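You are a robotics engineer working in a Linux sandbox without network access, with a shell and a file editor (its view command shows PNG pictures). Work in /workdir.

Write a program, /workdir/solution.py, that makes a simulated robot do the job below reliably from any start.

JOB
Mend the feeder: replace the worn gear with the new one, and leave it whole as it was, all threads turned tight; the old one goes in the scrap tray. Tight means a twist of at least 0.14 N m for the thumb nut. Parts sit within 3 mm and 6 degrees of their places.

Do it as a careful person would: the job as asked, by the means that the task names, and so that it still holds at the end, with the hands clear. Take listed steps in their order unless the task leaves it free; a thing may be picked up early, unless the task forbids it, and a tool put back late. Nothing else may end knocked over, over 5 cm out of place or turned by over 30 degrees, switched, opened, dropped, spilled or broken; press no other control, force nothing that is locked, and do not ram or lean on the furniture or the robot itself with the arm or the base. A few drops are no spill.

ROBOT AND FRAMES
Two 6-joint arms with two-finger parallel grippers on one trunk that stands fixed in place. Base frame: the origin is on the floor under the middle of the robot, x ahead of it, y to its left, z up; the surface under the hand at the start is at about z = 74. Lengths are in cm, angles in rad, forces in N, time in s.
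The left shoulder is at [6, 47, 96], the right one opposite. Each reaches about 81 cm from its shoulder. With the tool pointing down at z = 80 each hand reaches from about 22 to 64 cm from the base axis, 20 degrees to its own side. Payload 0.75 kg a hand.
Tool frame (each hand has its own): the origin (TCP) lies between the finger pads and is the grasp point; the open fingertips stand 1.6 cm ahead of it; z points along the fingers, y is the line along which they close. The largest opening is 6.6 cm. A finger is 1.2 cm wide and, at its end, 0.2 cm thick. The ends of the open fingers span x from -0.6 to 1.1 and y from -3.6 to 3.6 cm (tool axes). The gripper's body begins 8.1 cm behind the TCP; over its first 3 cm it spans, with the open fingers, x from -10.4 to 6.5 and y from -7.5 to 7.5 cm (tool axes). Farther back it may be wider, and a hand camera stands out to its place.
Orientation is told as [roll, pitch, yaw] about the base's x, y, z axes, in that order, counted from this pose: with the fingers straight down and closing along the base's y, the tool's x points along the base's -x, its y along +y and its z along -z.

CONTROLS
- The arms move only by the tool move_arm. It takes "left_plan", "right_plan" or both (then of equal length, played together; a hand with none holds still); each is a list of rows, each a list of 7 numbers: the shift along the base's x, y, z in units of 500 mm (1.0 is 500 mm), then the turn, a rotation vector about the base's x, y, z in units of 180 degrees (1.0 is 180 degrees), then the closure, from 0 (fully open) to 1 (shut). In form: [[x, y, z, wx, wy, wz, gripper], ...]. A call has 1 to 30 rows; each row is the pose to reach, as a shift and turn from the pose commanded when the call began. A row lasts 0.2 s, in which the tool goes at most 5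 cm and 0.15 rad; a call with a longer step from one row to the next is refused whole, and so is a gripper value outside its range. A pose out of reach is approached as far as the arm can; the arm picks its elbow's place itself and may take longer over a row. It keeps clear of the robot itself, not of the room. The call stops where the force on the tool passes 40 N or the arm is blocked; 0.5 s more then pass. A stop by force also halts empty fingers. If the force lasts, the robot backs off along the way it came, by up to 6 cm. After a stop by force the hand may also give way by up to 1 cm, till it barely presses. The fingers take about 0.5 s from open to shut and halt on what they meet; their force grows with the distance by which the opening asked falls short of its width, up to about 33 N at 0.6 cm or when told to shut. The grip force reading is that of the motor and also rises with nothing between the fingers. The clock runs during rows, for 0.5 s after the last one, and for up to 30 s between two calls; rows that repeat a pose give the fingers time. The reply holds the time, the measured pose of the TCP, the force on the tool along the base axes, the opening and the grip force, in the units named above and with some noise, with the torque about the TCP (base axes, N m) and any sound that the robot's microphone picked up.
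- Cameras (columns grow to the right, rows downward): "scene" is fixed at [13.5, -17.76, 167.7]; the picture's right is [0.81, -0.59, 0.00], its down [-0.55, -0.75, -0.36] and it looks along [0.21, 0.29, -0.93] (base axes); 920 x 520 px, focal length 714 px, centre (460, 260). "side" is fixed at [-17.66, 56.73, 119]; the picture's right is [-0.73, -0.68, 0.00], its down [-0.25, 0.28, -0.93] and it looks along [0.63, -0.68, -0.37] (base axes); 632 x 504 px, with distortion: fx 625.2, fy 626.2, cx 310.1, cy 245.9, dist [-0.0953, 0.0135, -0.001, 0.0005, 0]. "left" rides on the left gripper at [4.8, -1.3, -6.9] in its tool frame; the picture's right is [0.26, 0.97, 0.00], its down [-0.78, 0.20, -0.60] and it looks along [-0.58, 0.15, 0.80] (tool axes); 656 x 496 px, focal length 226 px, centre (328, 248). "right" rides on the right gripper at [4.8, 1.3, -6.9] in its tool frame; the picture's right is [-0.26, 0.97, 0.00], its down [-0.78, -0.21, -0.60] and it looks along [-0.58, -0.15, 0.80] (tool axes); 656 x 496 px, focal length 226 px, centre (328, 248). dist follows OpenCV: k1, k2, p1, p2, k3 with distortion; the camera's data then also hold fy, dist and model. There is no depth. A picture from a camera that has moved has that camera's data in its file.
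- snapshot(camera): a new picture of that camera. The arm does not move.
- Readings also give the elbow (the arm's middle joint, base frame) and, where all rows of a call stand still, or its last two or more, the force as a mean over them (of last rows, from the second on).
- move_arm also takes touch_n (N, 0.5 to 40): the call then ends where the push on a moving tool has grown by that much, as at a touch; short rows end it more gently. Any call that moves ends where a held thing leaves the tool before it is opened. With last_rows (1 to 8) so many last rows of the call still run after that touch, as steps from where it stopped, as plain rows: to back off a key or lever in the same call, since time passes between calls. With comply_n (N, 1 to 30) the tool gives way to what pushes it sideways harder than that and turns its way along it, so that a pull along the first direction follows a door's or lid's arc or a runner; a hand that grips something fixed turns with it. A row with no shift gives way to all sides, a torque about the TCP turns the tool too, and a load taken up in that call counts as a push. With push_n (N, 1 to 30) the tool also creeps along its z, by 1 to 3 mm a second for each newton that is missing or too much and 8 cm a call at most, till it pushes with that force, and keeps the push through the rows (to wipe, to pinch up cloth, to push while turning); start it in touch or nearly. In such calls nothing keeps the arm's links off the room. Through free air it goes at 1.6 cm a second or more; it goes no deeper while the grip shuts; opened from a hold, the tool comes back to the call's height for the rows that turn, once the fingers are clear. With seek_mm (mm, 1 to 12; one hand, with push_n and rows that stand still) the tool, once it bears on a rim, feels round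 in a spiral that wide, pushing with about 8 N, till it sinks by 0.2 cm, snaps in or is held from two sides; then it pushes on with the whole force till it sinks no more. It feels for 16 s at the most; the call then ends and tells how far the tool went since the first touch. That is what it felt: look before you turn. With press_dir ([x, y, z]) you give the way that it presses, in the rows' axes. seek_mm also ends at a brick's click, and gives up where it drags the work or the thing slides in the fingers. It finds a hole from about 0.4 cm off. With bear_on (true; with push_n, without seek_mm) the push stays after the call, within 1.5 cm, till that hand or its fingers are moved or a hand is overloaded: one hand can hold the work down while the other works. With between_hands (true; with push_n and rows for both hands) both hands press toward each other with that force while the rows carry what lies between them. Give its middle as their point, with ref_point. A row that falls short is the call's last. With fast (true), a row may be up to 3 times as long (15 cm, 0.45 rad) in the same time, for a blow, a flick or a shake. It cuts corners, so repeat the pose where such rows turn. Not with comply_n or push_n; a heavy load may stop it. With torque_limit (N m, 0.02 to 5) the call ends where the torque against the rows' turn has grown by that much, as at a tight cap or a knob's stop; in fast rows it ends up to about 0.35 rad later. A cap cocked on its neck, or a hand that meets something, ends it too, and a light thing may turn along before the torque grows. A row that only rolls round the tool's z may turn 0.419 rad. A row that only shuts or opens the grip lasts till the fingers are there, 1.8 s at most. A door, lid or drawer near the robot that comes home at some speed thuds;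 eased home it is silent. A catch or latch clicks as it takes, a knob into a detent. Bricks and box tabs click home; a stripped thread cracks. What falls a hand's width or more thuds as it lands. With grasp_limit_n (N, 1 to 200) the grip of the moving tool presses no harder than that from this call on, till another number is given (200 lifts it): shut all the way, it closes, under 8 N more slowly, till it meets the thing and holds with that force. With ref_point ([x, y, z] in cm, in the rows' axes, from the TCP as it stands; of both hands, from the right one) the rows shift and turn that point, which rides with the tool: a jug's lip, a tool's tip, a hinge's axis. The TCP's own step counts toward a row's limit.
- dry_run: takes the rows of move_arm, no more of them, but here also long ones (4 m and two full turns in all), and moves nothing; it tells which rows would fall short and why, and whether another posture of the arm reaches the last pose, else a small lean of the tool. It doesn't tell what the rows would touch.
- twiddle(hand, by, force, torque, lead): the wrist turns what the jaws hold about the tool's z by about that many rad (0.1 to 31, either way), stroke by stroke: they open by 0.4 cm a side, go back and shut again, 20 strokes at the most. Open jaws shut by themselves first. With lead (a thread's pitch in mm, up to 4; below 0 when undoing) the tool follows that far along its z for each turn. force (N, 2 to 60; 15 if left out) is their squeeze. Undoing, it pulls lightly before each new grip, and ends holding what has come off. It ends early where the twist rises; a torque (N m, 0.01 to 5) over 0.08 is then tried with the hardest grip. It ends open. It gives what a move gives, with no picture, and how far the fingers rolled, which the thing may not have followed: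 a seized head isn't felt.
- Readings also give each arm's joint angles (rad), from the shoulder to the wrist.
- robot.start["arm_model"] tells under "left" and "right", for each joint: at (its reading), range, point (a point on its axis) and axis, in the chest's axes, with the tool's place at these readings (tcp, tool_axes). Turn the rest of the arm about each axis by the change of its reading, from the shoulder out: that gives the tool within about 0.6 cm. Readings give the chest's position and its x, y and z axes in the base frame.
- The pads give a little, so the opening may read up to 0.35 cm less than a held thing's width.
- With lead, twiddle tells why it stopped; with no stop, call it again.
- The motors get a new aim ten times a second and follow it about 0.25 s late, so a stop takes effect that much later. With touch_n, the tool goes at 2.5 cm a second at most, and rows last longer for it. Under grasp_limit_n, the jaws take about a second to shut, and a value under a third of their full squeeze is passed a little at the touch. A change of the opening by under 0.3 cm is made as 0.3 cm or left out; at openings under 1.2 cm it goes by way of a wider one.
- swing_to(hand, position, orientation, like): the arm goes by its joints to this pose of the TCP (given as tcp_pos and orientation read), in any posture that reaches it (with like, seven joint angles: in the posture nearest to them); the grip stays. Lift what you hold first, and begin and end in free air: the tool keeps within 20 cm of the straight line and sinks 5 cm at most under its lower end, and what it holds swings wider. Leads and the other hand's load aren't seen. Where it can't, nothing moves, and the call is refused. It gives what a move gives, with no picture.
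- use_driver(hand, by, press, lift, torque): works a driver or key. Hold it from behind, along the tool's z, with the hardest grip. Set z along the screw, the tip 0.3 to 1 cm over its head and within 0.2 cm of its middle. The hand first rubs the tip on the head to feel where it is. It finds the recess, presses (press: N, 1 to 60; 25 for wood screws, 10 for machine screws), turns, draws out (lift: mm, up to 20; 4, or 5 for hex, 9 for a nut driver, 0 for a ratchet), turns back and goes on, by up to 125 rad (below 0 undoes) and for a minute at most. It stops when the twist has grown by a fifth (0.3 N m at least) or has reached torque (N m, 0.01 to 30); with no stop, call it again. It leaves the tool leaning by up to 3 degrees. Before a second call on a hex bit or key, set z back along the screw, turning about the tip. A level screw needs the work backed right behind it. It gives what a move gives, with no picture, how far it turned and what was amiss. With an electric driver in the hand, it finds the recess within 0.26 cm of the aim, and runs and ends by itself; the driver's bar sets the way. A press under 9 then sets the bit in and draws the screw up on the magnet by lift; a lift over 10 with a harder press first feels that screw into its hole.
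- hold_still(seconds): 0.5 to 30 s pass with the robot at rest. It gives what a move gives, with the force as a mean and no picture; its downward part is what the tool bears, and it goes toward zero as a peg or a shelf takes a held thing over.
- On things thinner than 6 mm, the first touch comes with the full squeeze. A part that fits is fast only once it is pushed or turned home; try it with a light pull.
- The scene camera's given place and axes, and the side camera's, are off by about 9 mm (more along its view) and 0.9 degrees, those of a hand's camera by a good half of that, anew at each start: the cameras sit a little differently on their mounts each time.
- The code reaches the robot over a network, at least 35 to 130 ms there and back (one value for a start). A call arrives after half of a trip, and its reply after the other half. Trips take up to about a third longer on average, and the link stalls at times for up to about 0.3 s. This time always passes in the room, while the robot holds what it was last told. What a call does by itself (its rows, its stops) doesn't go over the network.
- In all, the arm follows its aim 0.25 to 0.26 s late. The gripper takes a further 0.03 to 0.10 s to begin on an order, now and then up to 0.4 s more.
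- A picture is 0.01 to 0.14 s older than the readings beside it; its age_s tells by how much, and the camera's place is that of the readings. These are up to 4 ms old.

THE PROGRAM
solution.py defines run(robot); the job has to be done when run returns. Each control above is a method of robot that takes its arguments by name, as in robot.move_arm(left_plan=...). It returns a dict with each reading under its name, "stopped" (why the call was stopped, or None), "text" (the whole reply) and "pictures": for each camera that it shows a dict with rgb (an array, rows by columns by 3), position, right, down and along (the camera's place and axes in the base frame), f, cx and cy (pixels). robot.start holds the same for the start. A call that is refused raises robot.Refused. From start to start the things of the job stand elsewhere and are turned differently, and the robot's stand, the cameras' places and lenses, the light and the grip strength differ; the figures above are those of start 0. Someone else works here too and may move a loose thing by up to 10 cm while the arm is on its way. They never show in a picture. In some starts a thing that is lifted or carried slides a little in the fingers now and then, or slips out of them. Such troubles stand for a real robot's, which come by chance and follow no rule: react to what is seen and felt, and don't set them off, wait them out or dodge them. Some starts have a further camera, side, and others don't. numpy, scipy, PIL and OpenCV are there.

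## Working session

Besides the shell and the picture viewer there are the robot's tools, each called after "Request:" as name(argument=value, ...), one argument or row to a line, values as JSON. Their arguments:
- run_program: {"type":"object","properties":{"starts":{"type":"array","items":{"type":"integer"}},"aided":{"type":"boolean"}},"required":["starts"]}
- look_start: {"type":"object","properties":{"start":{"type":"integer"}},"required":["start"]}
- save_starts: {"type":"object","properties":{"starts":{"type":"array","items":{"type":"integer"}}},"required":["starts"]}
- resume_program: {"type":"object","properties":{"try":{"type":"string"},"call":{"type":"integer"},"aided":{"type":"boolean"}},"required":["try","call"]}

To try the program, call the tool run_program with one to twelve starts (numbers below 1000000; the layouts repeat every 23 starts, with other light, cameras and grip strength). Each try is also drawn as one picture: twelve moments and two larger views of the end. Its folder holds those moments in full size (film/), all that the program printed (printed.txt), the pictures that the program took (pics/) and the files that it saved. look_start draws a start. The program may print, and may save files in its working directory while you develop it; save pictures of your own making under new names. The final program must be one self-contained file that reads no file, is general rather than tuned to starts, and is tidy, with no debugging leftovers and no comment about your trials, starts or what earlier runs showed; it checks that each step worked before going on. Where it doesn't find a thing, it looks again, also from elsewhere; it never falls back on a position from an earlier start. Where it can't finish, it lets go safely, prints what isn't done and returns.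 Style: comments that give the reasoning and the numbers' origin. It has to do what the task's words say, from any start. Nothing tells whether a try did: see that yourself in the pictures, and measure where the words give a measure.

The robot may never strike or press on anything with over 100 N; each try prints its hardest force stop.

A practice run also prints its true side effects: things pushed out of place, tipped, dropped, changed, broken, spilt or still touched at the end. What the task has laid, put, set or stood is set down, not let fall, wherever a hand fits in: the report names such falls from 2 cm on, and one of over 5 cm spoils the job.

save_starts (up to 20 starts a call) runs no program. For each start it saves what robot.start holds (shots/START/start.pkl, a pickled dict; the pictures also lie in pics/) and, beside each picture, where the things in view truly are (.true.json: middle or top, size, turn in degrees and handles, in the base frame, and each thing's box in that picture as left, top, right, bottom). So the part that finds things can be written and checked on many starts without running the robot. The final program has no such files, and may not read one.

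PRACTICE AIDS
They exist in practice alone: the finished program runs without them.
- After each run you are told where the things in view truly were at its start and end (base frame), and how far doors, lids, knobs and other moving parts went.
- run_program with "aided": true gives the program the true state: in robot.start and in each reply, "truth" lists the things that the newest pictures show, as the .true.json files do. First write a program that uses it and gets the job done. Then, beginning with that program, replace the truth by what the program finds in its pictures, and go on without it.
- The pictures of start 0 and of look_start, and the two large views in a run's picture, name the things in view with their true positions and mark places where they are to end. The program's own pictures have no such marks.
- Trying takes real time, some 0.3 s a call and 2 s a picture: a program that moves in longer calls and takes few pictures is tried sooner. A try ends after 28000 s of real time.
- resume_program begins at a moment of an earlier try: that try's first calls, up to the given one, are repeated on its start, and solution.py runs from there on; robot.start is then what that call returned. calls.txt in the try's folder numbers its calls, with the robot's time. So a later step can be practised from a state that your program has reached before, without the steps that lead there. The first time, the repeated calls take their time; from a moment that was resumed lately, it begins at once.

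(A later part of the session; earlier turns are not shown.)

```bash
cd /workdir && cat src/50_job.py
```

```text
# ---------------------------------------------------------------- the job

CARRY = 11.4        # height of fingertips or a part's foot on the way: the whole feeder is 10 high
PAD = 0.25          # the middle of the pads' ends lies this far along the tool's x
STROKE = 2.85       # the wrist rolls this far to either side of its middle
PITCH = 0.08        # of the nut's thread
TIGHT = 0.21        # N m over the wrist's own friction: 0.14 is asked, and readings scatter by 0.03


def turns(span, step):
    return [upright([0, 0, 0], angle * DEG) for angle in range(0, span, step)]


def title(name):
    return PARTS[name].title if name in PARTS else 'scrap tray'


class Job:
    """Knows where everything is, and moves the parts one at a time.

    Places count from the feeder as the scene camera first shows it; each hand learns its own
    errors against that. A part is in `mounted`, in `loose`, in a hand, or else has to be sought.
    """

    def __init__(self, robot):
        _J['job'] = self; robot = SPY(robot)  #dbg
        self.robot = robot
        self.hands = [Hand(robot, 'left'), Hand(robot, 'right')]
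        self.active = None
        self.mounted, self.loose = ['worn', 'cover', 'nut', 'wheel'], {}
        self.last_seen, self.mistaken = {}, []
        self.thread = 0.0       # how far the nut has been undone, rad

    # ---- what is where

    def feeder_model(self, sharp=('cover',)):
        return FRAME + [Solid(piece.stuff, piece.points + PARTS[name].seat, piece.sharp and name in sharp)
                        for name in self.mounted for piece in solids(MODEL[name])]

    def bodies(self, but=None):
        """Everything on the bench as (model, pose)."""
        bodies = [(FRAME, self.feeder)] + [(MODEL[name], self.seat(name)) for name in self.mounted if name != but]
        return bodies + [(MODEL[name], pose) for name, pose in self.loose.items() if name != but]

    def seat(self, name, height=None):
        x, y, z = PARTS[name].seat
        return self.feeder @ Pose([x, y, z if height is None else height])

    def survey(self):
        """A scene picture with both arms out of the way."""
        self.use(None)
        view = View(self.robot.snapshot(camera='scene')['pictures']['scene'])
        self.bench = Bench(view)
        KEEP('scene', view)  #dbg
        return view

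    def find_feeder(self):
        model = self.feeder_model(sharp=('cover', 'wheel'))
        for _ in range(3):
            view = self.survey()
            merit, pose = max(scan(view, self.bench, model, turns(360, 15), ()), key=itemgetter(0), default=(0, None))
            LOG('feeder', merit, pose and pose.p, pose and pose.yaw / DEG)  #dbg
            if merit > 0.55:    # the feeder has 0.7 or more, nothing else 0.4
                self.feeder = upright([*pose.p[:2], BENCH], pose.yaw)
                return view
        raise Trouble('the feeder is not to be seen')

    def sight(self, name, view, others):
        """Take the likeliest place of a thing in a view; of two alike, the one nearer to where it last was."""
        last, rests = self.last_seen.get(name, self.feeder.p), turns(dict(tray=90, cover=180).get(name, 1), 10)
        found = [(merit - np.interp(length((pose.p - last)[:2]), [0, 20, 60], [0, 0.08, 1]), pose)
                 for merit, pose in scan(view, self.bench, MODEL[name], rests, others)
                 if all(length((pose.p - place)[:2]) > 1.5 for place in self.mistaken)]
        merit, pose = max(found, key=itemgetter(0), default=(0, None))
        LOG('sight', name, [f'{m:.2f} {(p.p - self.feeder.p)[:2]}' for m, p in sorted(found, key=lambda e: -e[0])[:5]])  #dbg
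        if merit < 0.45:
            return False
        around = pose @ (2.5 * np.array([rest.R[0] for rest in turns(360, 30)]))
        if name != 'tray' and self.bench.bare[self.bench.cell(around)].mean() < 0.2:
            pose = Pose(view.onto_level(pose.p, BENCH + FLOOR), pose.R)
        self.loose[name] = upright(pose.p, pose.yaw)
        TRUTH(name, pose)  #dbg
        return True

    def seek(self, name):
        """Look for a thing with the scene camera, then with a hand's from three sides of its last place."""
        if self.sight(name, self.survey(), self.bodies()):
            return
        last = self.last_seen.get(name, self.feeder.p)
        hand = self.choose(last, self.worker, 6 * DEG)
        self.use(hand)
        hand.set_opening(OPENING)
        for yaw in np.array([0, -90, 90]) * DEG:
            above = pointing_down([*last[:2], BENCH + 19], yaw) @ Pose([3, 0, 0])
            self.approach(hand, hand.leaned(above)[0], 0)
            if self.sight(name, self.see(hand, name + '_seek'), self.bodies() + hand.in_the_way()):
                return
        raise Trouble(f'the {title(name)} is not to be seen')

    def see(self, hand, tag=''):
        """A hand picture, from which the hand's errors and the sit of its load are brought up to date."""
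        view = hand.look()
        hand.see_fixed(view, self.feeder_model(), self.feeder, [(MODEL[name], at) for name, at in self.loose.items()])
        if hand.held:
            hand.see_held(view, self.bodies())
            TRUTH(hand.held, hand.pose @ hand.grip)  #dbg
        KEEP(tag, view, hand)  #dbg
        return view

    def spot(self, hand, view, name, reach):
        """Find a loose thing in a hand picture, near where it should be."""
        expected, others = self.loose.pop(name), self.bodies() + hand.in_the_way()
        angles = (-12, -6, 0, 6, 12) if name in ('cover', 'tray') else (0,)
        start, score = search(view, MODEL[name], [expected @ upright([0, 0, 0], a * DEG) for a in angles], others, reach)
        fit = Fit(view, MODEL[name], start, expected, [2, 2, 0.1, 0.01, 0.01, 0.2], others)
        LOG('spot', name, score, fit.share, fit.count, fit.pose.p - self.feeder.p, 'moved', fit.pose.p - expected.p)  #dbg
        TRUTH(name, fit.pose)  #dbg
        if score < 0.55 or fit.share < 0.55:
            self.mistaken = self.mistaken[-2:] + [expected.p]
            raise Mishap(f'the {title(name)} is not where it was')
        self.mistaken = []
        self.loose[name], self.last_seen[name] = upright(fit.pose.p, fit.pose.yaw), fit.pose.p

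    def sits(self, hand, view, name, height):
        """How far a part is seen over this height on its pin; None if it isn't seen there."""
        place, others = self.seat(name, height), self.bodies(but=name) + hand.in_the_way()
        fits = [Fit(view, MODEL[name], place.shifted(UP * dz), place, [0.05, 0.05, 0.5, 0.02, 0.02, 0.05], others)
                for dz in (0, 0.4, -0.4)]
        fit = max(fits, key=lambda fit: fit.share)
        LOG('sits', name, [f'{f.share:.2f} {f.count} {f.pose.p[2] - place.p[2]:.2f}' for f in fits], fit.pose.p - place.p)  #dbg
        TRUTH(name, fit.pose)  #dbg
        return fit.pose.p[2] - place.p[2] if fit.share > 0.5 else None

    # ---- getting about

    def use(self, hand):
        """Only one arm is over the work at a time; the other waits at its own side, out of the scene picture."""
        if self.active not in (None, hand):
            rest = self.active
            rest.travel(rest.pose.shifted(UP * max(0, CARRY + 6 - rest.height)), self.parked(rest))
            rest.swing(rest.command)
        self.active = hand
        if hand and not hand.calibrated:
            self.calibrate(hand)

    @staticmethod
    def parked(hand):
        return pointing_down([28, 45 * hand.sign, 100])

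    def calibrate(self, hand):
        """Look at the fingers and the feeder from well above, then closer."""
        for back, aside, height in ((6, 0, 18), (9, 4, 20), (5, -3, 16), (10, 0, 24)):
            hand.set_opening(OPENING)
            hand.travel(pointing_down(self.feeder.p + [-back, aside * hand.sign, height]))
            view = hand.look()
            known = hand.see_fingers(view) and hand.see_fixed(view, self.feeder_model(), self.feeder)
            KEEP('calib', view, hand)  #dbg
            if known:
                hand.set_opening(3.0)
                hand.see_fingers(hand.look())
                hand.travel(pointing_down(self.feeder.p + [-4, 0, CARRY + TIP + 0.5]))
                view = hand.look()
                hand.calibrated = hand.see_fixed(view, self.feeder_model(), self.feeder)
                KEEP('calib', view, hand)  #dbg
                if hand.calibrated:
                    return
            hand.forget()
        raise Trouble(f'the {hand.side} camera does not show the feeder')

    def approach(self, hand, tool, height):
        """Go over everything to a pose, but stay so far above it."""
        def aloft(pose):
            return pose.shifted(UP * max(0, CARRY - hand.height_at(pose)))
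        hand.travel(aloft(hand.pose), aloft(tool), tool.shifted(UP * height))

    def clearance(self, tool, opening, but=None):
        points = tool @ gripper_points(opening)
        return min([self.bench.gap(points)] + [piece.gap(pose.inv() @ points) for model, pose in self.bodies(but)
                                               for piece in solids(model) if piece.points[:, 2].max() > FLOOR])

    def stance(self, hand, tools, name, yaw):
        """The best of these tool poses, leaned as far as the reach asks. Room round the gripper
        counts most, then a lean that the pads can pivot with, then the wished yaw."""
        def cost(tool):
            room = self.clearance(tool, PARTS[name].opening, but=name)
            at_stop = abs(hand.angles_for(tool)[5]) > STROKE
            return 6 * max(1.5 - room, 0) + 20 * abs(tool.R[2, 1]) + abs(wrap(tool.yaw - yaw)) + 100 * at_stop
        best = min((hand.leaned(tool)[0] for tool in tools), key=cost)
        LOG('stance', name, 'yaw', best.yaw / DEG, 'lean', 180 - best.tilt / DEG, 'room', self.clearance(best, PARTS[name].opening, but=name), 'cost', cost(best))  #dbg
        return best

    @property
    def across(self):
        """The tool's yaw at the feeder: the fingers close across the cover, clear of the posts."""
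        return self.feeder.yaw - np.pi / 2

    @staticmethod
    def grasp(name, place, yaw, pad=PAD):
        return pointing_down(place + UP * (PARTS[name].tips + TIP), yaw) @ Pose([-pad, 0, 0])

    # ---- taking

    def close_on(self, hand, name, tool):
        """Go down round a part and shut the fingers."""
        hand.slide(tool)
        if hand.height > hand.height_at(tool) + 0.3:
            raise Mishap(f'the fingers came down on something at the {name}')
        hand.settle(tool, 0.1)
        hand.set_opening(-1)
        STATE(hand, 'shut', tool)  #dbg
        if abs(hand.width - PARTS[name].width) > 0.3:
            raise Mishap(f'the fingers have no proper hold of the {name}')

    def hold(self, hand, name, place):
        """Note that the part has come into the hand; the pads have set it square between them."""
        grip = hand.pose.inv() @ place
        axis = grip.R[:, 2]
        hand.held, hand.grip = name, Pose(grip.p * [1, 0, 1], turn_onto(axis, axis * [1, 0, 1]) @ grip.R)
        self.loose.pop(name, None)
        if name in self.mounted:
            self.mounted.remove(name)

    def reach_for(self, hand, name, tool):
        """Come down to just over a mounted part, looking on the way."""
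        hand.set_opening(PARTS[name].opening)
        self.approach(hand, tool, 3.2)
        hand.swing(hand.command)
        self.see(hand, name + '_a')
        hand.slide(tool.shifted(UP * 1.6), 0.5)
        self.see(hand, name + '_b')

    def take_off(self, hand, name):
        place = self.seat(name)
        if name == 'nut':
            self.unscrew(hand)
        else:
            tool = self.grasp(name, place.p, self.across)
            self.reach_for(hand, name, tool)
            self.close_on(hand, name, tool)
            self.hold(hand, name, place)
        # Push fits let go at up to 25 N; the arm stops at 40.
        if not hand.rise(PARTS[name].entry + 0.8 - hand.height, limit=35):
            self.let_go(hand)
            self.mounted.append(name)
            raise Mishap(f'the {name} does not come off')

    def pick_up(self, hand, name):
        """Take a loose part, if possible just as it was laid down, so that it keeps its turn."""
        hand.set_opening(PARTS[name].opening)
        place = self.loose[name]
        yaws = place.yaw + np.array([-1, 1]) * np.pi / 2 if name == 'cover' else self.across + np.arange(24) * np.pi / 12
        tool = self.stance(hand, [self.grasp(name, place.p, yaw) for yaw in yaws], name, self.across)
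        relative = place.inv() @ tool

        def aim():
            now = self.loose[name]
            return (now if name == 'cover' else Pose(now.p, place.R)) @ relative

        self.approach(hand, tool, 3.8)
        hand.swing(hand.command)
        self.spot(hand, self.see(hand, name + '_a'), name, 45)
        if length((aim().p - hand.pose.p)[:2]) > 1.0:
            hand.travel(aim().shifted(UP * 3.5))
        hand.slide(aim().shifted(UP * 1.8), 0.5)
        self.spot(hand, self.see(hand, name + '_b'), name, 15)
        self.close_on(hand, name, aim())
        now = self.loose[name]
        self.hold(hand, name, now if name == 'cover' else upright(now.p, hand.pose.yaw - self.across + self.feeder.yaw))
        hand.rise(0.8)

    # ---- putting

    def let_go(self, hand):
        """Open where the hand is, and draw the fingers straight up off the part. Returns where that is left."""
        name, place = hand.held, hand.pose @ hand.grip
        hand.relax()
        hand.held = None
        hand.set_opening(PARTS[name].opening)
        STATE(hand, 'open')  #dbg
        hand.rise(1.2)
        hand.travel(hand.pose.shifted(UP * 2.2))
        return place

    def set_down(self, hand, tool):
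        """Lower the load till the bench or the tray bears it."""
        name = hand.held
        hand.slide(tool.shifted(UP * 0.6), 0.5)
        if hand.slide(tool.shifted(-1.2 * UP)) or hand.height > hand.height_at(tool) + 0.7:
            raise Mishap(f'the {name} did not meet the ground where it should')
        level = (tool @ hand.point)[2]
        place = self.let_go(hand)
        self.loose[name] = upright([*place.p[:2], level], place.yaw)
        self.last_seen[name] = place.p
        self.spot(hand, self.see(hand, name + '_left'), name, 25)

    def lay_aside(self, hand, reachers):
        """Lay the load on bare bench near the feeder, where these hands reach well and it is in nobody's way."""
        name, grid = hand.held, Bench.GRID[::4, ::4].reshape(-1, 3)
        room = self.bench.room[self.bench.cell(grid)]
        for other, at in self.loose.items():
            room = np.minimum(room, np.linalg.norm(grid - at.p, axis=1) - np.linalg.norm(MODEL[other][0].points[:, :2], axis=1).max())
        room = room - np.linalg.norm(MODEL[name][0].points[:, :2], axis=1).max()
        far = np.max([np.linalg.norm((grid - each.shoulder)[:, :2], axis=1) for each in reachers], axis=0)
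        behind = np.maximum(grid[:, 0] - self.feeder.p[0], 0)
        cost = (np.linalg.norm(grid - self.feeder.p, axis=1) + 8 * np.maximum(3.5 - room, 0) + 4 * np.maximum(far - 56, 0)
                + 2 * np.maximum(7 - self.bench.inland[self.bench.cell(grid)], 0) + behind + 1e3 * (room < 0.5))
        spots = grid[np.argsort(cost)[:40]]
        for margin in (2.0, 0.7):
            for yaw in self.feeder.yaw + np.array([0, 90, 45, -45]) * DEG:
                for spot in spots:
                    tool = upright(spot, yaw) @ hand.grip.inv()
                    if self.clearance(tool, PARTS[name].opening) > margin:
                        LOG('lay', name, spot - self.feeder.p, yaw / DEG, 'room', self.bench.room[self.bench.cell(spot)])  #dbg
                        self.approach(hand, tool, 2.5)
                        self.see(hand, name + '_lay')
                        return self.set_down(hand, upright(spot, yaw) @ hand.grip.inv())
        raise Trouble('there is no room on the bench')

    def scrap(self, hand):
        """Stand the worn gear in the tray; in a far tray, 1.5 cm to the near side."""
        def aim(yaws):
            tray = self.loose['tray'].p + UP * FLOOR
            spot = tray + 1.5 * unit((hand.shoulder - tray) * [1, 1, 0]) * (hand.lean_at(tray) > 0)
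            return self.stance(hand, [upright(spot, yaw) @ hand.grip.inv() for yaw in yaws], 'worn', self.across)

        tool = aim(self.feeder.yaw + np.arange(24) * np.pi / 12)
        self.approach(hand, tool, 5.0)
        self.spot(hand, self.see(hand, 'tray'), 'tray', 45)
        tool = aim([(tool @ hand.grip).yaw])
        hand.travel(tool.shifted(UP * 2.5))
        self.set_down(hand, tool)

    def seen_height(self, hand):
        """The load's height by a picture. In touch the links give, so the readings are up to 0.4 cm low."""
        error, doubt = hand.error, hand.doubt
        hand.doubt = doubt + np.diag(np.square([0.3 * DEG] * 6 + [0] * 6 + [0.1, 0.1, 0.3]))
        self.see(hand, hand.held + '_down')
        height = hand.height
        hand.error, hand.doubt = error, doubt
        return height

    def put_on(self, hand):
        """Thread the load onto its pin. A miss only makes it stand on the pin's tip: it is lifted and aimed anew."""
        name, part = hand.held, PARTS[hand.held]

        def at(height):
            return self.seat(name, height) @ upright([0, 0, 0], spin) @ hand.grip.inv()

        spin = np.pi * (abs(wrap((self.feeder @ hand.grip.inv()).yaw - self.across)) > np.pi / 2)
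        self.approach(hand, at(part.entry), 2.0)
        self.see(hand, name + '_i')
        for push in (10, 10, 14, 18):
            hand.slide(at(part.entry + 0.9))
            self.see(hand, name + '_j')
            hand.slide(at(part.entry + 0.35))
            hand.settle(at(part.entry + 0.35))
            hand.heard.clear()
            hand.slide(at(part.rests - 0.9), 0.25, push)
            felt = hand.height  #dbg
            height = self.seen_height(hand)
            LOG('put_on', name, 'felt', felt, 'seen', height)  #dbg
            if height < part.rests + 0.25:
                break
            hand.relax()
            hand.slide(at(part.entry + 1.5), 0.45, 25)
        else:
            raise Mishap(f'the {name} does not go on')
        if name == 'wheel':
            hand.slide(hand.pose.shifted(-0.6 * UP), 0.25, 28, until='snap')
        self.let_go(hand)
        self.mounted.append(name)
        if self.sits(hand, self.see(hand, name + '_on'), name, part.rests) is None:
            self.mounted.remove(name)
            raise Mishap(f'the {name} has not stayed on')

    def press_wheel(self, hand):
        """Unless the wheel has snapped on already, press on its top with the shut fingers till it does."""
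        top = pointing_down(self.seat('wheel').p + UP * (1.6 + TIP), self.across) @ Pose([-PAD, 0, 0])
        for _ in range(3):
            if 'snap' in hand.heard:
                return
            hand.travel(top.shifted(UP * 2))
            hand.set_opening(0.2)
            hand.slide(top.shifted(-1.0 * UP), 0.25, 35, until='snap')
            hand.relax()
            hand.travel(top.shifted(UP * 2))
            hand.swing(hand.command)
        if 'snap' not in hand.heard:
            raise Trouble('the wheel was not heard to snap on')

    # ---- the thumb nut

    def nut_height(self):
        return PARTS['nut'].seat[2] + np.clip(PITCH * self.thread / (2 * np.pi), 0, 0.5)

    def grip_nut(self, hand, roll):
        """From just over the nut, roll the wrist to this angle and take the nut on the wrist's axis."""
        hand.roll(roll - hand.rolled)
        tool = self.grasp('nut', self.seat('nut', self.nut_height()).p, hand.pose.yaw, pad=0)
        self.close_on(hand, 'nut', tool)

    def release_nut(self, hand):
        hand.relax()
        hand.set_opening(PARTS['nut'].opening)
        hand.rise(0.8)

    def unscrew(self, hand):
        """Turn the nut back stroke by stroke, till a light pull lifts it."""
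        self.reach_for(hand, 'nut', self.grasp('nut', self.seat('nut').p, self.across, pad=0))
        for _ in range(16):
            self.grip_nut(hand, -STROKE)
            start = hand.rolled
            hand.roll(STROKE - start)
            self.thread += hand.rolled - start
            STATE(hand, f'undone {self.thread:.1f}')  #dbg
            place = self.seat('nut', self.nut_height())
            held = hand.pose.inv() @ place
            if hand.rise(0.7, limit=10):
                self.hold(hand, 'nut', hand.pose @ Pose(held.p, held.R) @ upright([0, 0, 0], hand.pose.yaw - self.across))
                return
            self.release_nut(hand)
        raise Trouble('the thumb nut does not come off')

    def screw_down(self, hand):
        """Run the nut down and tighten it. Once it bears, the twist grows by some 0.55 N m per rad."""
        self.reach_for(hand, 'nut', self.grasp('nut', self.seat('nut').p, self.across, pad=0))
        free, borne = [], 0.0
        for _ in range(16):
            self.grip_nut(hand, STROKE)
            over = [0.0]
            while hand.rolled > 0.1 - STROKE:
                # The last stroke of undoing may have been idle, so the seat can come that much earlier.
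                piece = 0.12 if over[-1] > 0.07 else 0.25 if self.thread < 2 * STROKE + 2 else 1.0
                piece = min(piece, hand.rolled + STROKE)
                hand.roll(-piece)
                self.thread -= piece
                if len(free) < 8:
                    free.append(hand.twist)
                over.append(hand.twist - np.median(free))
                borne = borne + piece if over[-1] > 0.07 else 0.0
                LOG(f'  screw #{_J["n"]} {self.thread:.2f} tw {hand.twist:.2f} over {over[-1]:.2f} w {hand.width} B {hand.bearing:.1f}')  #dbg
                if np.mean(over[-2:]) >= TIGHT or borne > 0.9:
                    break
            self.release_nut(hand)
            if np.mean(over[-2:]) >= TIGHT or borne > 0.9:
                hand.travel(self.grasp('nut', self.seat('nut').p, self.across).shifted(UP * 3.5))
                self.sits(hand, self.see(hand, 'nut_tight'), 'nut', None)
                return
        raise Trouble('the thumb nut does not get tight')

    # ---- the steps

    def choose(self, place, first, lean):
        """The hand for a place: `first`, unless it would lean more than this and the other is better off."""
        second = self.hands[first is self.hands[0]]
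        return first if first.lean_at(place) <= max(lean, second.lean_at(place) + 3 * DEG) else second

    def recover(self, name):
        """After a mishap: lay down what is held, get clear, and look whether the part is on the feeder."""
        hand = self.active
        if hand is None:
            return
        if name not in self.loose:
            self.last_seen[name] = hand.pose.p
        if hand.held:
            hand.relax()
            hand.rise(1.5, 30)
            self.lay_aside(hand, [hand])
            return
        hand.set_opening(max(hand.width, PARTS[name].opening))
        hand.rise(1.0)
        hand.travel(hand.pose.shifted(UP * max(0, CARRY - hand.height)))
        hand.swing(hand.command)
        self.loose.pop(name, None)
        if name in self.mounted:
            self.mounted.remove(name)
        if hand is self.worker and length((hand.pose.p - self.seat(name).p)[:2]) < 5:
            hand.travel(self.grasp(name, self.seat(name, CARRY).p, self.across))
            if self.sits(hand, self.see(hand, name + '_lost'), name, PARTS[name].seat[2]) is not None:
                self.mounted.append(name)

    def move(self, name, goal):
        """Bring a part to the 'bench', the 'tray' or the 'feeder'. What one hand can't reach, the other hands on."""
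        for _ in range(8):
            try:
                LOG('MOVE', name, goal, f'#{_J.get("n")}')  #dbg
                if name not in self.mounted and name not in self.loose:
                    self.seek(name)
                if goal == 'tray' and 'tray' not in self.loose:
                    self.seek('tray')
                if goal == 'bench' and name in self.loose:
                    return
                giver = self.choose(self.loose['tray'].p, self.worker, 12 * DEG) if goal == 'tray' else self.worker
                taker = self.worker if name in self.mounted else self.choose(self.loose[name].p, giver, 6 * DEG)
                self.use(taker)
                (self.take_off if name in self.mounted else self.pick_up)(taker, name)
                if taker is not giver:
                    self.lay_aside(taker, self.hands)
                    continue
                if goal == 'bench':
                    return self.lay_aside(giver, [giver])
                return self.scrap(giver) if goal == 'tray' else self.put_on(giver)
            except Mishap as mishap:
                print(f'Trying again: {mishap}.')
                LOG('MISHAP', mishap, f'#{_J.get("n")}')  #dbg
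                self.recover(name)
        raise Trouble(f'the {PARTS[name].title} could not be brought to the {goal}')

    def run(self):
        for hand in self.hands:
            hand.swing(hand.angles_for(self.parked(hand)))
        view = self.find_feeder()
        self.worker = min(self.hands, key=lambda hand: length(self.seat('nut').p - hand.shoulder))
        for name in ('tray', 'new'):
            if not self.sight(name, view, self.bodies()):
                self.seek(name)
        for name in ('wheel', 'nut', 'cover'):
            self.move(name, 'bench')
        self.move('worn', 'tray')
        for name in ('new', 'cover', 'nut'):
            self.move(name, 'feeder')
        self.screw_down(self.worker)
        self.move('wheel', 'feeder')
        self.press_wheel(self.worker)
        self.survey()
        LOG('DONE', f'#{_J.get("n")}')  #dbg


def run(robot):
    job = Job(robot)
    try:
        job.run()
    except (Trouble, Mishap) as trouble:
        print(f'Not finished: {trouble}.')
        LOG('FAILED', trouble)  #dbg
```

```bash
cd /workdir && for s in 1 21 20; do echo == $s; grep -E "screw|undone|sits nut|MISHAP|put_on nut|DONE|FAILED" runs/015_start$s/log.txt | cut -c1-170; done
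```

```text
== 1
undone 5.7 #64 p [ 0.04 -3.35  8.33] off  lean [-2.9  2.3] B 2.0 F [-9  8] tw -0.11 w 2.03 q2 0.52 lead [ -2 -23  11   1 -15   8]
undone 11.4 #78 p [ 0.02 -3.26  8.12] off  lean [-2.8  1.8] B 3.4 F [ 6 -7] tw -0.11 w 2.07 q2 0.51 lead [ -1 -19   3   3  -4   9]
undone 17.1 #95 p [ 0.07 -3.36  8.37] off  lean [-3.1  2. ] B 2.1 F [0 0] tw -0.09 w 2.11 q2 0.51 lead [ -1 -16  -5   2   2   9]
undone 22.7 #111 p [-0.11 -3.1   8.16] off  lean [-2.2  1.1] B 1.3 F [-8  9] tw -0.10 w 2.07 q2 0.48 lead [  2 -20   2   1 -10  10]
undone 28.4 #127 p [ 0.03 -3.29  8.35] off  lean [-2.8  1.6] B 3.4 F [ 4 -4] tw -0.11 w 2.03 q2 0.49 lead [  0 -19   4   3  -3   9]
undone 34.1 #146 p [ 0.01 -3.26  8.37] off  lean [-2.8  1.6] B 0.0 F [-6  6] tw -0.12 w 2.07 q2 0.50 lead [  1 -21  -7   2   2  12]
undone 39.8 #164 p [ 0.   -3.24  8.9 ] off  lean [-2.9  1.6] B 3.3 F [-3  3] tw -0.11 w 2.07 q2 0.48 lead [  0 -19   5   2 -11   6]
put_on nut felt 8.31 seen 8.24
sits nut ['0.72 73 -0.13', '0.73 73 -0.13', '0.73 74 -0.11'] [ 0.   -0.02 -0.13]
  screw #447 38.79 tw 0.13 over 0.00 w 2.07 B 1.1
  screw #448 37.79 tw 0.05 over -0.04 w 2.07 B 0.8
  screw #449 36.79 tw 0.07 over 0.00 w 2.07 B 1.5
  screw #450 35.79 tw 0.10 over 0.01 w 2.07 B 1.8
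  screw #451 34.79 tw 0.10 over 0.00 w 2.07 B 2.0
  screw #452 34.08 tw 0.07 over -0.01 w 2.07 B 4.0
  screw #461 33.08 tw 0.05 over -0.02 w 2.07 B 0.9
  screw #462 32.08 tw 0.10 over 0.02 w 2.07 B -0.1
  screw #463 31.08 tw 0.11 over 0.03 w 2.07 B 2.3
  screw #464 30.08 tw 0.12 over 0.03 w 2.07 B 1.6
  screw #465 29.08 tw 0.09 over 0.01 w 2.07 B -0.3
  screw #466 28.37 tw 0.06 over -0.03 w 2.07 B 1.7
  screw #475 27.37 tw 0.11 over 0.03 w 2.11 B 2.1
  screw #476 26.37 tw 0.10 over 0.02 w 2.11 B 0.2
  screw #477 25.37 tw 0.09 over 0.00 w 2.07 B 0.9
  screw #478 24.37 tw 0.09 over 0.00 w 2.11 B 1.2
  screw #479 23.37 tw 0.10 over 0.01 w 2.11 B 2.0
  screw #480 22.66 tw 0.10 over 0.01 w 2.07 B 1.7
  screw #488 21.66 tw 0.11 over 0.03 w 2.07 B 1.8
  screw #489 20.66 tw 0.22 over 0.14 w 2.07 B -0.5
sits nut ['0.71 72 0.08', '0.73 74 0.09', '0.75 76 0.08'] [ 0.01 -0.01  0.08]
DONE #558
== 21
undone 5.7 #65 p [ 0.02 -3.19  8.19] off  lean [-1.9  2. ] B 5.4 F [ 9 -9] tw -0.13 w 2.06 q2 0.54 lead [ -1 -12 -13   1   4  13]
undone 11.4 #81 p [-0.01 -3.19  8.14] off  lean [-1.5  1.6] B 2.4 F [ 3 -4] tw -0.10 w 2.06 q2 0.50 lead [  0 -15  -7   1  -2   9]
undone 17.1 #93 p [-0.03 -3.15  8.2 ] off  lean [-1.2  1.2] B 0.9 F [-8  9] tw -0.10 w 2.06 q2 0.47 lead [  1 -22 -24   2   9  15]
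undone 22.7 #109 p [ 0.04 -3.3   8.14] off  lean [-1.3  1.7] B 0.9 F [-2  3] tw -0.11 w 2.04 q2 0.48 lead [  0 -12 -14   3   5  14]
undone 28.4 #125 p [-0.01 -3.22  8.6 ] off  lean [-1.4  1.9] B 1.8 F [ 3 -3] tw -0.10 w 2.04 q2 0.50 lead [  1 -11 -14   3   4  17]
undone 34.1 #139 p [ 0.04 -3.25  9.08] off  lean [-1.7  2.1] B 4.9 F [ 8 -8] tw -0.10 w 2.09 q2 0.50 lead [  0  -9 -21   3   6  13]
undone 39.8 #153 p [ 0.11 -3.34  8.86] off  lean [-2.   2.6] B 3.4 F [ 11 -10] tw -0.10 w 2.04 q2 0.53 lead [  0 -13 -16   2   7   7]
put_on nut felt 8.37 seen 8.35
sits nut ['0.59 64 -0.16', '0.60 65 -0.15', '0.61 66 -0.14'] [ 0.04  0.01 -0.14]
  screw #412 38.79 tw 0.06 over 0.00 w 2.04 B 2.6
  screw #413 37.79 tw 0.13 over 0.04 w 2.04 B 0.4
  screw #414 36.79 tw 0.08 over 0.00 w 2.04 B 2.4
  screw #415 35.79 tw 0.11 over 0.02 w 2.04 B 3.8
  screw #416 34.79 tw 0.11 over 0.00 w 2.04 B 3.5
  screw #417 34.08 tw 0.10 over -0.00 w 2.04 B 3.3
  screw #428 33.08 tw 0.12 over 0.01 w 2.04 B 1.7
  screw #429 32.08 tw 0.10 over -0.00 w 2.04 B 1.1
  screw #430 31.08 tw 0.12 over 0.01 w 2.04 B 0.1
  screw #431 30.08 tw 0.12 over 0.01 w 2.04 B 1.3
  screw #432 29.08 tw 0.13 over 0.03 w 2.04 B 2.6
  screw #433 28.38 tw 0.13 over 0.02 w 2.04 B 1.6
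  screw #447 27.38 tw 0.14 over 0.04 w 2.06 B 1.1
  screw #448 26.38 tw 0.51 over 0.40 w 2.04 B 2.4
sits nut ['0.64 67 0.16', '0.66 69 0.16', '0.68 71 0.15'] [ 0.02 -0.01  0.15]
DONE #512
== 20
undone 5.7 #68 p [ 0.02 -3.22  8.42] off  lean [0.  0.2] B 3.1 F [-6  8] tw -0.13 w 2.05 q2 0.80 lead [  3 -10  -4   0  -5  12]
undone 11.4 #87 p [ 0.05 -3.31  8.42] off  lean [0.1 0.3] B 3.4 F [-3  4] tw -0.11 w 2.05 q2 0.79 lead [  1 -12  -1   0  -7  17]
undone 17.0 #104 p [ 0.02 -3.25  8.43] off  lean [0.2 0.2] B 1.7 F [-1  2] tw -0.15 w 2.07 q2 0.79 lead [  1 -11 -10   2   4  12]
undone 22.7 #120 p [ 0.05 -3.29  8.55] off  lean [-0.3  0.5] B 4.4 F [-6  6] tw -0.11 w 2.05 q2 0.81 lead [ 0 -8 -6  4 -1 13]
undone 28.4 #139 p [ 0.01 -3.27  8.53] off  lean [-0.3  0.5] B 3.3 F [ 2 -1] tw -0.12 w 2.04 q2 0.81 lead [  1 -11  -3   2   0  10]
undone 34.1 #155 p [ 0.02 -3.21  8.61] off  lean [-0.2  0.3] B 6.2 F [ 6 -6] tw -0.06 w 2.05 q2 0.80 lead [  1 -14   0   4  -9  11]
undone 39.8 #174 p [ 0.05 -3.22  8.73] off  lean [-0.1  0.3] B 4.2 F [-2  3] tw -0.07 w 2.08 q2 0.79 lead [ 1 -9 -7  1  0  6]
MISHAP the fingers have no proper hold of the new #349
MISHAP the thumb nut is not where it was #519
put_on nut felt 8.40 seen 8.37
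sits nut ['0.67 66 -0.16', '0.72 69 -0.19', '0.68 67 -0.17'] [-0.   -0.03 -0.19]
  screw #588 38.76 tw 0.10 over 0.00 w 2.07 B 6.0
  screw #589 37.76 tw 0.10 over 0.00 w 2.07 B 6.8
  screw #590 36.76 tw 0.10 over 0.00 w 2.07 B 4.8
  screw #591 35.76 tw 0.09 over -0.01 w 2.07 B 3.6
  screw #592 34.76 tw 0.11 over 0.01 w 2.07 B 2.1
  screw #593 34.06 tw 0.09 over -0.01 w 2.07 B 3.3
  screw #614 33.06 tw 0.18 over 0.08 w 2.03 B 3.7
sits nut ['0.70 71 0.25', '0.67 68 0.25', '0.68 69 0.25'] [-0.03 -0.01  0.25]
DONE #682
```

```bash
cd /workdir && ls runs/015_start21 | grep -v "^k" ; sed -n 440,452p runs/015_start21/calls.txt | cut -c1-250; grep -n -B22 -A8 "screw #448" runs/015_start21/log.txt | cut -c1-200; cat runs/015_start21/printed.txt
```

```text
calls.txt
film
film.png
log.txt
pics
printed.txt
solution.py
440 486.4 s move_arm
441 488.8 s move_arm
442 489.6 s move_arm
443 490.4 s move_arm
444 491.2 s move_arm
445 492.1 s move_arm
446 493.5 s move_arm
447 494.7 s move_arm
448 495.9 s move_arm
449 496.7 s move_arm
450 497.9 s move_arm
451 498.7 s move_arm
452 499.6 s move_arm
446-   step #420 p [-0.16 -3.1   8.27] off [-0.07  0.03] lean [-1.3  1.5] B -3.4 F [  9 -10] tw -0.02 w 3.24 q2 0.52 lead [  0 -30 -29   0  14   0]
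447-   step #421 p [-0.17 -3.08  8.98] off [-0.07  0.05] lean [-1.2  1.5] B -2.0 F [-3  4] tw -0.00 w 3.24 q2 0.50 lead [  1 -33 -20  -1   2  -1]
448-   step #424 p [-0.04 -3.24  9.08] off [-0.09  0.06] lean [-1.7  1.9] B -0.1 F [ 4 -5] tw -0.10 w 3.24 q2 0.50 lead [  0 -13 -15   0   4   3]
449-   step #425 p [-0.03 -3.23  9.03] off [-0.08  0.07] lean [-1.7  1.8] B 1.7 F [-8 10] tw -0.07 w 3.24 q2 0.50 lead [  0 -13  -7   0  -8   0]
450-   step #426 p [-0.01 -3.26  8.28] off [-0.05  0.04] lean [-1.9  1.9] B 0.1 F [ 7 -7] tw 0.00 w 3.24 q2 0.52 lead [ -1 -13 -23   1   8  -4]
451-shut #427 p [ 0.03 -3.2   8.29] off [-0.02  0.1 ] lean [-1.8  1.9] B 0.9 F [-5  5] tw 0.05 w 2.04 q2 0.53 lead [  1 -13 -24   0   8  -3]
452-  screw #428 33.08 tw 0.12 over 0.01 w 2.04 B 1.7
453-  screw #429 32.08 tw 0.10 over -0.00 w 2.04 B 1.1
454-  screw #430 31.08 tw 0.12 over 0.01 w 2.04 B 0.1
455-  screw #431 30.08 tw 0.12 over 0.01 w 2.04 B 1.3
456-  screw #432 29.08 tw 0.13 over 0.03 w 2.04 B 2.6
457-  screw #433 28.38 tw 0.13 over 0.02 w 2.04 B 1.6
458-   step #436 p [-0.04 -3.11  8.42] off [0.03 0.04] lean [-1.4  1.5] B -2.8 F [-3  3] tw -0.06 w 3.24 q2 0.50 lead [  0 -33 -19   0   3   2]
459-   step #437 p [-0.06 -3.11  8.71] off [0.02 0.04] lean [-1.4  1.4] B -2.7 F [-2  2] tw -0.04 w 3.24 q2 0.49 lead [  0 -35 -21   3   5   1]
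460-   step #438 p [-0.1  -3.03  8.84] off [-0.03  0.12] lean [-1.2  1.3] B -3.5 F [-1  2] tw -0.06 w 3.24 q2 0.49 lead [  1 -33 -29   3   7   1]
461-   step #439 p [ 0.02 -3.35  9.88] off [ 0.09 -0.2 ] lean [-1.6  2.1] B 1.2 F [-7  7] tw 0.02 w 3.24 q2 0.45 lead [  0 -33   2   1 -12   0]
462-   step #442 p [ 0.1  -3.38  9.62] off [ 0.06 -0.08] lean [-2.   2.3] B 1.4 F [-5  6] tw -0.08 w 3.24 q2 0.48 lead [  0 -12 -16   2   4   1]
463-   step #443 p [ 0.04 -3.32  9.44] off [-0.01 -0.02] lean [-1.6  2. ] B 2.9 F [-11  12] tw 0.02 w 3.24 q2 0.47 lead [  0 -21   5   0 -14   2]
464-   step #444 p [ 0.13 -3.39  8.95] off [ 0.08 -0.09] lean [-1.8  2.2] B 0.7 F [-4  5] tw 0.01 w 3.24 q2 0.48 lead [  0 -18   7   0  -8   0]
465-   step #445 p [-0.12 -3.15  8.09] off [-0.16  0.15] lean [-1.2  1.5] B 3.0 F [-11  12] tw -0.02 w 3.24 q2 0.50 lead [  0 -14 -11   1  -1   0]
466-shut #446 p [ 0.02 -3.17  8.12] off [-0.03  0.13] lean [-1.4  1.7] B 2.0 F [-1  1] tw 0.01 w 2.06 q2 0.50 lead [  1 -16  -8   0   2  -1]
467-  screw #447 27.38 tw 0.14 over 0.04 w 2.06 B 1.1
468:  screw #448 26.38 tw 0.51 over 0.40 w 2.04 B 2.4
469-   step #451 p [ 0.05 -3.25  8.75] off [-0.07  0.08] lean [-1.4  1.9] B -0.8 F [-6  5] tw -0.00 w 3.24 q2 0.48 lead [ -2 -34  -7   3  -8   0]
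470-   step #452 p [ 0.24 -3.48  9.49] off [ 0.12 -0.15] lean [-1.9  2.6] B -0.2 F [ 4 -5] tw 0.04 w 3.24 q2 0.46 lead [ -1 -33   9   0 -13  -1]
471-fixed left 8 0.95 0.96 284 [ 0.08 -0.01  0.05] [ 0.14  0.49 -0.07]
472-PIC k040_nut_tight
473-sits nut ['0.64 67 0.16', '0.66 69 0.16', '0.68 71 0.15'] [ 0.02 -0.01  0.15]
474-      TRUE nut [ 0.   -3.3   8.31] est-true [ 0.07 -0.02 -0.16] yaw 150.00 tilt 0 est tilt 0.59
475-MOVE wheel feeder #454
476-stance wheel yaw -89.21 lean 0.00 room 2.99 cost 0.00
```

```bash
cd /workdir && grep -v "^   step" runs/015_start7/log.txt | grep -v "^fixed\|^PIC" | awk '/MOVE new/{p=1} p' | cut -c1-200 | head -120
```

```text
MOVE new feeder #285
fingers left 0.90 1.00 100 [-0.66  0.18 -0.09 -0.   -0.   -0.  ]
fingers left 0.90 0.96 87 [-0.01  0.01  0.01 -0.    0.   -0.  ]
stance new yaw -90.36 lean 0.00 room 3.48 cost 0.00
spot new 1.00 0.94 50 [-9.38 15.1   0.41] moved [-0.17  0.07  0.01]
      TRUE new [-9.3  15.    0.41] est-true [-0.08  0.1  -0.  ] yaw -57.00 tilt 0 est tilt 0.05
spot new 1.00 0.93 57 [-9.41 15.12  0.44] moved [-0.03  0.02  0.03]
      TRUE new [-9.3  15.    0.41] est-true [-0.11  0.12  0.03] yaw -57.00 tilt 0 est tilt 0.17
shut #312 p [-9.39 14.82  1.43] off [ 0.02 -0.05] lean [-0.1  0.7] B 1.4 F [-1  0] tw 0.04 w 1.94 q2 1.48 lead [ -3 -10  -5   3   3  -3]
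MISHAP the fingers have no proper hold of the new #312
MOVE new feeder #318
sight new ['0.96 [-9.07 15.13]', '0.96 [-9.07 15.13]', '0.37 [ 7.84 33.46]', '0.31 [-3.52 35.76]']
      TRUE new [-9.3  15.1   0.41] est-true [ 0.13 -0.03 -0.01] yaw -58.00 tilt 0 est tilt 0.01
stance new yaw -90.36 lean 0.00 room 3.47 cost 0.00
spot new 1.00 0.94 50 [-9.31 15.21  0.4 ] moved [-0.14  0.14 -0.  ]
      TRUE new [-9.3  15.1   0.41] est-true [-0.01  0.11 -0.01] yaw -58.00 tilt 0 est tilt 0.07
spot new 0.99 0.89 55 [-9.32 15.19  0.41] moved [-0.01 -0.02  0.01]
      TRUE new [-9.3  15.1   0.41] est-true [-0.02  0.09 -0.  ] yaw -58.00 tilt 0 est tilt 0.07
shut #339 p [-9.32 15.02  1.42] off [-0.    0.08] lean [-0.   0.1] B 2.4 F [-1  2] tw -0.05 w 1.94 q2 1.47 lead [ 4 -9 -5 -2 -2  2]
MISHAP the fingers have no proper hold of the new #339
MOVE new feeder #345
sight new ['0.95 [-9.04 15.3 ]', '0.95 [-9.04 15.3 ]', '0.39 [ 7.98 33.47]', '0.33 [-3.47 35.76]']
      TRUE new [-9.2  15.2   0.41] est-true [ 0.06  0.04 -0.01] yaw -59.00 tilt 0 est tilt 0.01
stance new yaw -90.36 lean 0.00 room 3.55 cost 0.00
spot new 1.00 0.98 52 [-9.27 15.38  0.37] moved [-0.13  0.14 -0.03]
      TRUE new [-9.2  15.2   0.41] est-true [-0.07  0.19 -0.04] yaw -59.00 tilt 0 est tilt 0.17
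spot new 1.00 0.92 56 [-9.3  15.37  0.4 ] moved [-0.03 -0.01  0.03]
      TRUE new [-9.2  15.2   0.41] est-true [-0.11  0.18 -0.01] yaw -59.00 tilt 0 est tilt 0.15
shut #366 p [-9.35 15.15  1.38] off [-0.04  0.03] lean [0.2 0.2] B 1.4 F [-3  4] tw 0.10 w 1.94 q2 1.48 lead [  3 -11  -9   1  -5  -4]
MISHAP the fingers have no proper hold of the new #366
MOVE new feeder #372
sight new ['0.96 [-9.06 15.45]', '0.96 [-9.06 15.45]', '0.39 [ 8.02 33.47]', '0.32 [-3.51 35.78]']
      TRUE new [-9.3  15.4   0.41] est-true [ 0.14 -0.02 -0.01] yaw -58.00 tilt 0 est tilt 0.01
stance new yaw -90.36 lean 0.00 room 3.65 cost 0.00
spot new 1.00 1.00 53 [-9.27 15.56  0.38] moved [-0.11  0.18 -0.02]
      TRUE new [-9.3  15.4   0.41] est-true [ 0.02  0.17 -0.03] yaw -58.00 tilt 0 est tilt 0.14
spot new 1.00 0.93 57 [-9.3  15.55  0.42] moved [-0.03 -0.01  0.04]
      TRUE new [-9.3  15.4   0.41] est-true [-0.    0.15  0.01] yaw -58.00 tilt 0 est tilt 0.14
shut #393 p [-9.24 15.2   1.61] off [ 0.06 -0.1 ] lean [-0.3  0.6] B 3.1 F [0 0] tw 0.00 w 1.48 q2 1.49 lead [ 4 -7 -8  1  5 -2]
lay new [-15.34   7.89   0.  ] -0.36 room 4.59
held new 0.77 34 [-0.1   0.03 -0.06  0.2  -1.25  0.04] | 0.77 34 [-0.1   0.03 -0.06  0.19 -1.24  0.04]
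      TRUE new [-15.2    7.7    2.71] est-true [-0.04  0.18 -0.  ] yaw -59.00 tilt 1 est tilt 1.38
open #407 p [-15.26   7.51   1.15] off  lean [0.2 0.4] B -1.6 F [0 1] tw -0.02 w 2.85 q2 1.30 lead [ -1 -24  -8   2  -1  -2]
spot new 0.97 0.95 52 [-15.26   7.75  -0.  ] moved [-0.   -0.05 -0.  ]
      TRUE new [-15.2    7.5    0.01] est-true [-0.06  0.25 -0.01] yaw -58.00 tilt 0 est tilt 0.14
MOVE new feeder #412
stance new yaw -90.36 lean 0.00 room 2.52 cost 0.00
spot new 0.99 0.92 46 [-15.23   7.58  -0.04] moved [ 0.03 -0.16 -0.03]
      TRUE new [-15.2    7.5    0.01] est-true [-0.03  0.09 -0.05] yaw -58.00 tilt 0 est tilt 0.28
spot new 0.98 0.92 54 [-15.21   7.55  -0.09] moved [ 0.02 -0.03 -0.05]
      TRUE new [-15.2    7.5    0.01] est-true [-0.01  0.06 -0.1 ] yaw -58.00 tilt 0 est tilt 0.42
shut #433 p [-15.25   7.38   0.91] off [-0.04  0.08] lean [0.1 0. ] B 3.0 F [0 0] tw -0.11 w 1.48 q2 1.06 lead [  3 -14  -4   1  -2  -2]
held new 0.80 35 [-0.04  0.    0.02 -0.11 -0.18  0.02] | 0.79 34 [-0.06  0.01  0.04  0.24 -0.5  -0.02]
      TRUE new [ 0.1  -0.1  11.81] est-true [-0.02  0.01  0.02] yaw -59.00 tilt 0 est tilt 0.45
held new 0.86 38 [-0.06  0.01  0.06  0.35 -0.56 -0.03] | 0.86 38 [-0.05  0.01  0.05  0.33 -0.56 -0.01]
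      TRUE new [-0.1   0.   10.11] est-true [ 0.01 -0.03 -0.03] yaw -58.00 tilt 1 est tilt 0.46
held new 0.96 26 [ 0.01 -0.01 -0.04 -0.22 -0.22  0.03] | 0.96 26 [ 0.01 -0.01 -0.04 -0.23 -0.23  0.03]
      TRUE new [0.   0.   5.01] est-true [-0.01  0.04 -0.04] yaw -59.00 tilt 0 est tilt 1.22
put_on new felt 4.93 seen 4.97
open #474 p [ 0.17 -0.09  6.03] off  lean [ 0.4 -1.7] B -0.9 F [4 5] tw 0.01 w 2.89 q2 0.83 lead [  1 -22 -11   2   5   3]
sits new ['0.86 31 -0.06', '0.83 30 -0.07', '0.83 30 -0.06'] [-0.01 -0.   -0.06]
      TRUE new [0.   0.   5.01] est-true [-0.01 -0.   -0.07] yaw -59.00 tilt 0 est tilt 0.08
MOVE cover feeder #481
stance cover yaw -90.72 lean 0.00 room 2.39 cost 0.01
spot cover 0.99 1.00 176 [-17.46  -9.21  -0.02] moved [-0.01  0.07  0.  ]
      TRUE cover [-17.5  -9.3   0. ] est-true [ 0.04  0.09 -0.02] yaw -90.00 tilt 0 est tilt 0.21
spot cover 0.96 1.00 201 [-17.46  -9.24  -0.08] moved [-0.   -0.04 -0.06]
      TRUE cover [-17.5  -9.3   0. ] est-true [ 0.04  0.06 -0.08] yaw -90.00 tilt 0 est tilt 0.27
shut #498 p [-17.5   -9.54   0.03] off [-0.04 -0.05] lean [ 0.4 -0.1] B 3.8 F [-1 -1] tw 0.01 w 3.34 q2 1.93 lead [-1 -7 -1  0 -4  1]
held cover 0.98 200 [-0.01  0.02  0.   -0.5   0.38 -0.07] | 0.98 200 [-0.01  0.02  0.   -0.5   0.38 -0.07]
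      TRUE cover [-0.1  0.  12. ] est-true [ 0.02 -0.02  0.02] yaw -90.00 tilt 0 est tilt 0.92
held cover 0.97 176 [-0.    0.   -0.   -0.16  0.01  0.01] | 0.97 176 [-0.    0.   -0.   -0.16  0.01  0.01]
      TRUE cover [ 0.   0.  10.4] est-true [-0.05 -0.03  0.06] yaw -90.00 tilt 0 est tilt 0.82
held cover 0.97 187 [ 0.   -0.    0.    0.05 -0.15  0.02] | 0.97 187 [ 0.   -0.    0.    0.05 -0.15  0.02]
      TRUE cover [0.  0.1 7.2] est-true [-0.05 -0.05  0.07] yaw -90.00 tilt 0 est tilt 0.68
put_on cover felt 7.20 seen 7.27
open #527 p [ 0.07 -0.25  7.26] off  lean [ 0.1 -0.6] B -1.4 F [7 8] tw 0.02 w 4.83 q2 0.80 lead [  0 -22 -13   1   7   1]
sits cover ['1.00 185 0.02', '1.00 185 0.02', '1.00 185 0.02'] [-0.02  0.03  0.02]
      TRUE cover [0.  0.1 7.2] est-true [-0.02 -0.07  0.02] yaw -90.00 tilt 0 est tilt 0.65
MOVE nut feeder #533
stance nut yaw -90.36 lean 0.00 room 2.67 cost 0.00
spot nut 0.80 0.79 69 [-12.29   3.16  -0.05] moved [ 0.05  0.06 -0.03]
      TRUE nut [-12.3    3.     0.01] est-true [ 0.01  0.16 -0.06] yaw 83.00 tilt 0 est tilt 0.03
spot nut 0.82 0.79 81 [-12.28   3.13  -0.06] moved [ 0.01 -0.03 -0.01]
      TRUE nut [-12.3    3.     0.01] est-true [ 0.02  0.13 -0.07] yaw 83.00 tilt 0 est tilt 0.10
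shut #549 p [-12.13   3.13   0.31] off [0.16 0.25] lean [-0.4 -0.2] B 2.4 F [-1 -2] tw 0.02 w 2.05 q2 1.23 lead [  1 -14  -6   0   0   1]
held nut 0.62 61 [-0.04 -0.01  0.14  0.06 -0.06  0.03] | 0.63 59 [-0.05 -0.01  0.17 -0.09  0.01  0.06]
      TRUE nut [-0.1  -3.5  10.91] est-true [ 0.04 -0.19 -0.24] yaw 80.00 tilt 0 est tilt 0.58
held nut 0.70 69 [ 0.03  0.   -0.03 -0.09  0.05 -0.02] | 0.70 69 [ 0.03  0.   -0.03 -0.09  0.05 -0.02]
      TRUE nut [ 0.   -3.1  10.11] est-true [ 0.02 -0.13 -0.19] yaw 80.00 tilt 1 est tilt 0.07
held nut 0.57 57 [-0.04 -0.01  0.05 -0.15 -0.41  0.02] | 0.60 61 [-0.04 -0.01  0.06 -0.09 -0.31  0.02]
      TRUE nut [ 0.   -3.1   8.91] est-true [-0.01 -0.09 -0.24] yaw 80.00 tilt 1 est tilt 0.71
put_on nut felt 8.66 seen 8.67
open #576 p [ 0.04 -3.16  9.16] off  lean [-0.3 -0.4] B -1.0 F [2 3] tw -0.01 w 3.27 q2 0.99 lead [  1 -24  -7  -3  -3   2]
sits nut ['0.15 14 0.24', '0.18 17 0.51', '0.19 17 -0.41'] [ 0.04  0.03 -0.41]
      TRUE nut [-0.2  -1.8   8.41] est-true [ 0.22 -1.47 -0.32] yaw -2.00 tilt 90 est tilt 0.61
MISHAP the nut has not stayed on #582
sits nut ['0.21 20 -0.06', '0.19 19 0.43', '0.18 16 -0.22'] [ 0.02 -0.01 -0.06]
      TRUE nut [-0.2  -1.8   8.41] est-true [ 0.21 -1.51 -0.47] yaw -2.00 tilt 90 est tilt 0.33
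MOVE nut feeder #590
sight nut ['0.43 [-4.71 13.86]', '0.30 [-8.22 19.46]', '0.23 [-13.7   15.98]', '0.20 [ 2.53 30.35]', '0.19 [ 7.96 33.29]']
sight nut ['0.38 [-4.6  13.63]', '0.35 [-6.75 16.95]', '0.19 [-4.7  16.46]', '0.14 [ 2.84 27.75]', '0.12 [-5.76 14.74]']
sight nut ['0.38 [ -3.55 -17.55]', '0.37 [-11.96  13.38]', '0.30 [-9.89 10.19]', '0.28 [ -3.56 -17.64]', '0.25 [  9.44 -26.98]']
sight nut ['0.48 [-7.74  9.56]', '0.48 [-7.75  9.56]', '0.48 [-7.77  9.55]', '0.48 [-7.75  9.55]', '0.45 [-4.36 11.69]']
      TRUE nut [-0.2  -1.8   8.41] est-true [-7.54 11.36 -8.41] yaw -2.00 tilt 90 est tilt 0.00
stance nut yaw -150.30 lean 4.00 room 1.71 cost 1.72
spot nut 0.58 0.37 25 [-10.04  10.61   0.02] moved [-2.3   1.05  0.02]
      TRUE nut [-0.2  -1.8   8.41] est-true [-9.84 12.41 -8.39] yaw -2.00 tilt 90 est tilt 0.04
MISHAP the thumb nut is not where it was #605
MOVE nut feeder #613
sight nut ['0.49 [-4.7  13.82]', '0.44 [ 2.09 29.79]', '0.44 [-8.22 19.46]', '0.41 [ 2.55 30.36]', '0.40 [-10.24  10.51]']
      TRUE nut [-0.2  -1.8   8.41] est-true [-4.5  15.62 -8.41] yaw -2.00 tilt 90 est tilt 0.00
stance nut yaw -90.36 lean 0.00 room 2.05 cost 0.00
spot nut 0.49 0.31 29 [-4.9  14.25  0.  ] moved [-0.2   0.43  0.  ]
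      TRUE nut [-0.2  -1.8   8.41] est-true [-4.7  16.05 -8.41] yaw -2.00 tilt 90 est tilt 0.03
MISHAP the thumb nut is not where it was #621
MOVE nut feeder #627
sight nut ['0.52 [ 2.09 29.81]', '0.49 [ 2.54 30.32]', '0.49 [ 7.87 33.25]', '0.48 [ 2.2  35.66]', '0.43 [-8.22 19.45]']
      TRUE nut [-0.2  -1.8   8.41] est-true [ 2.15 31.48 -8.01] yaw -2.00 tilt 90 est tilt 0.01
stance nut yaw -90.36 lean 0.00 room 9.39 cost 0.00
```

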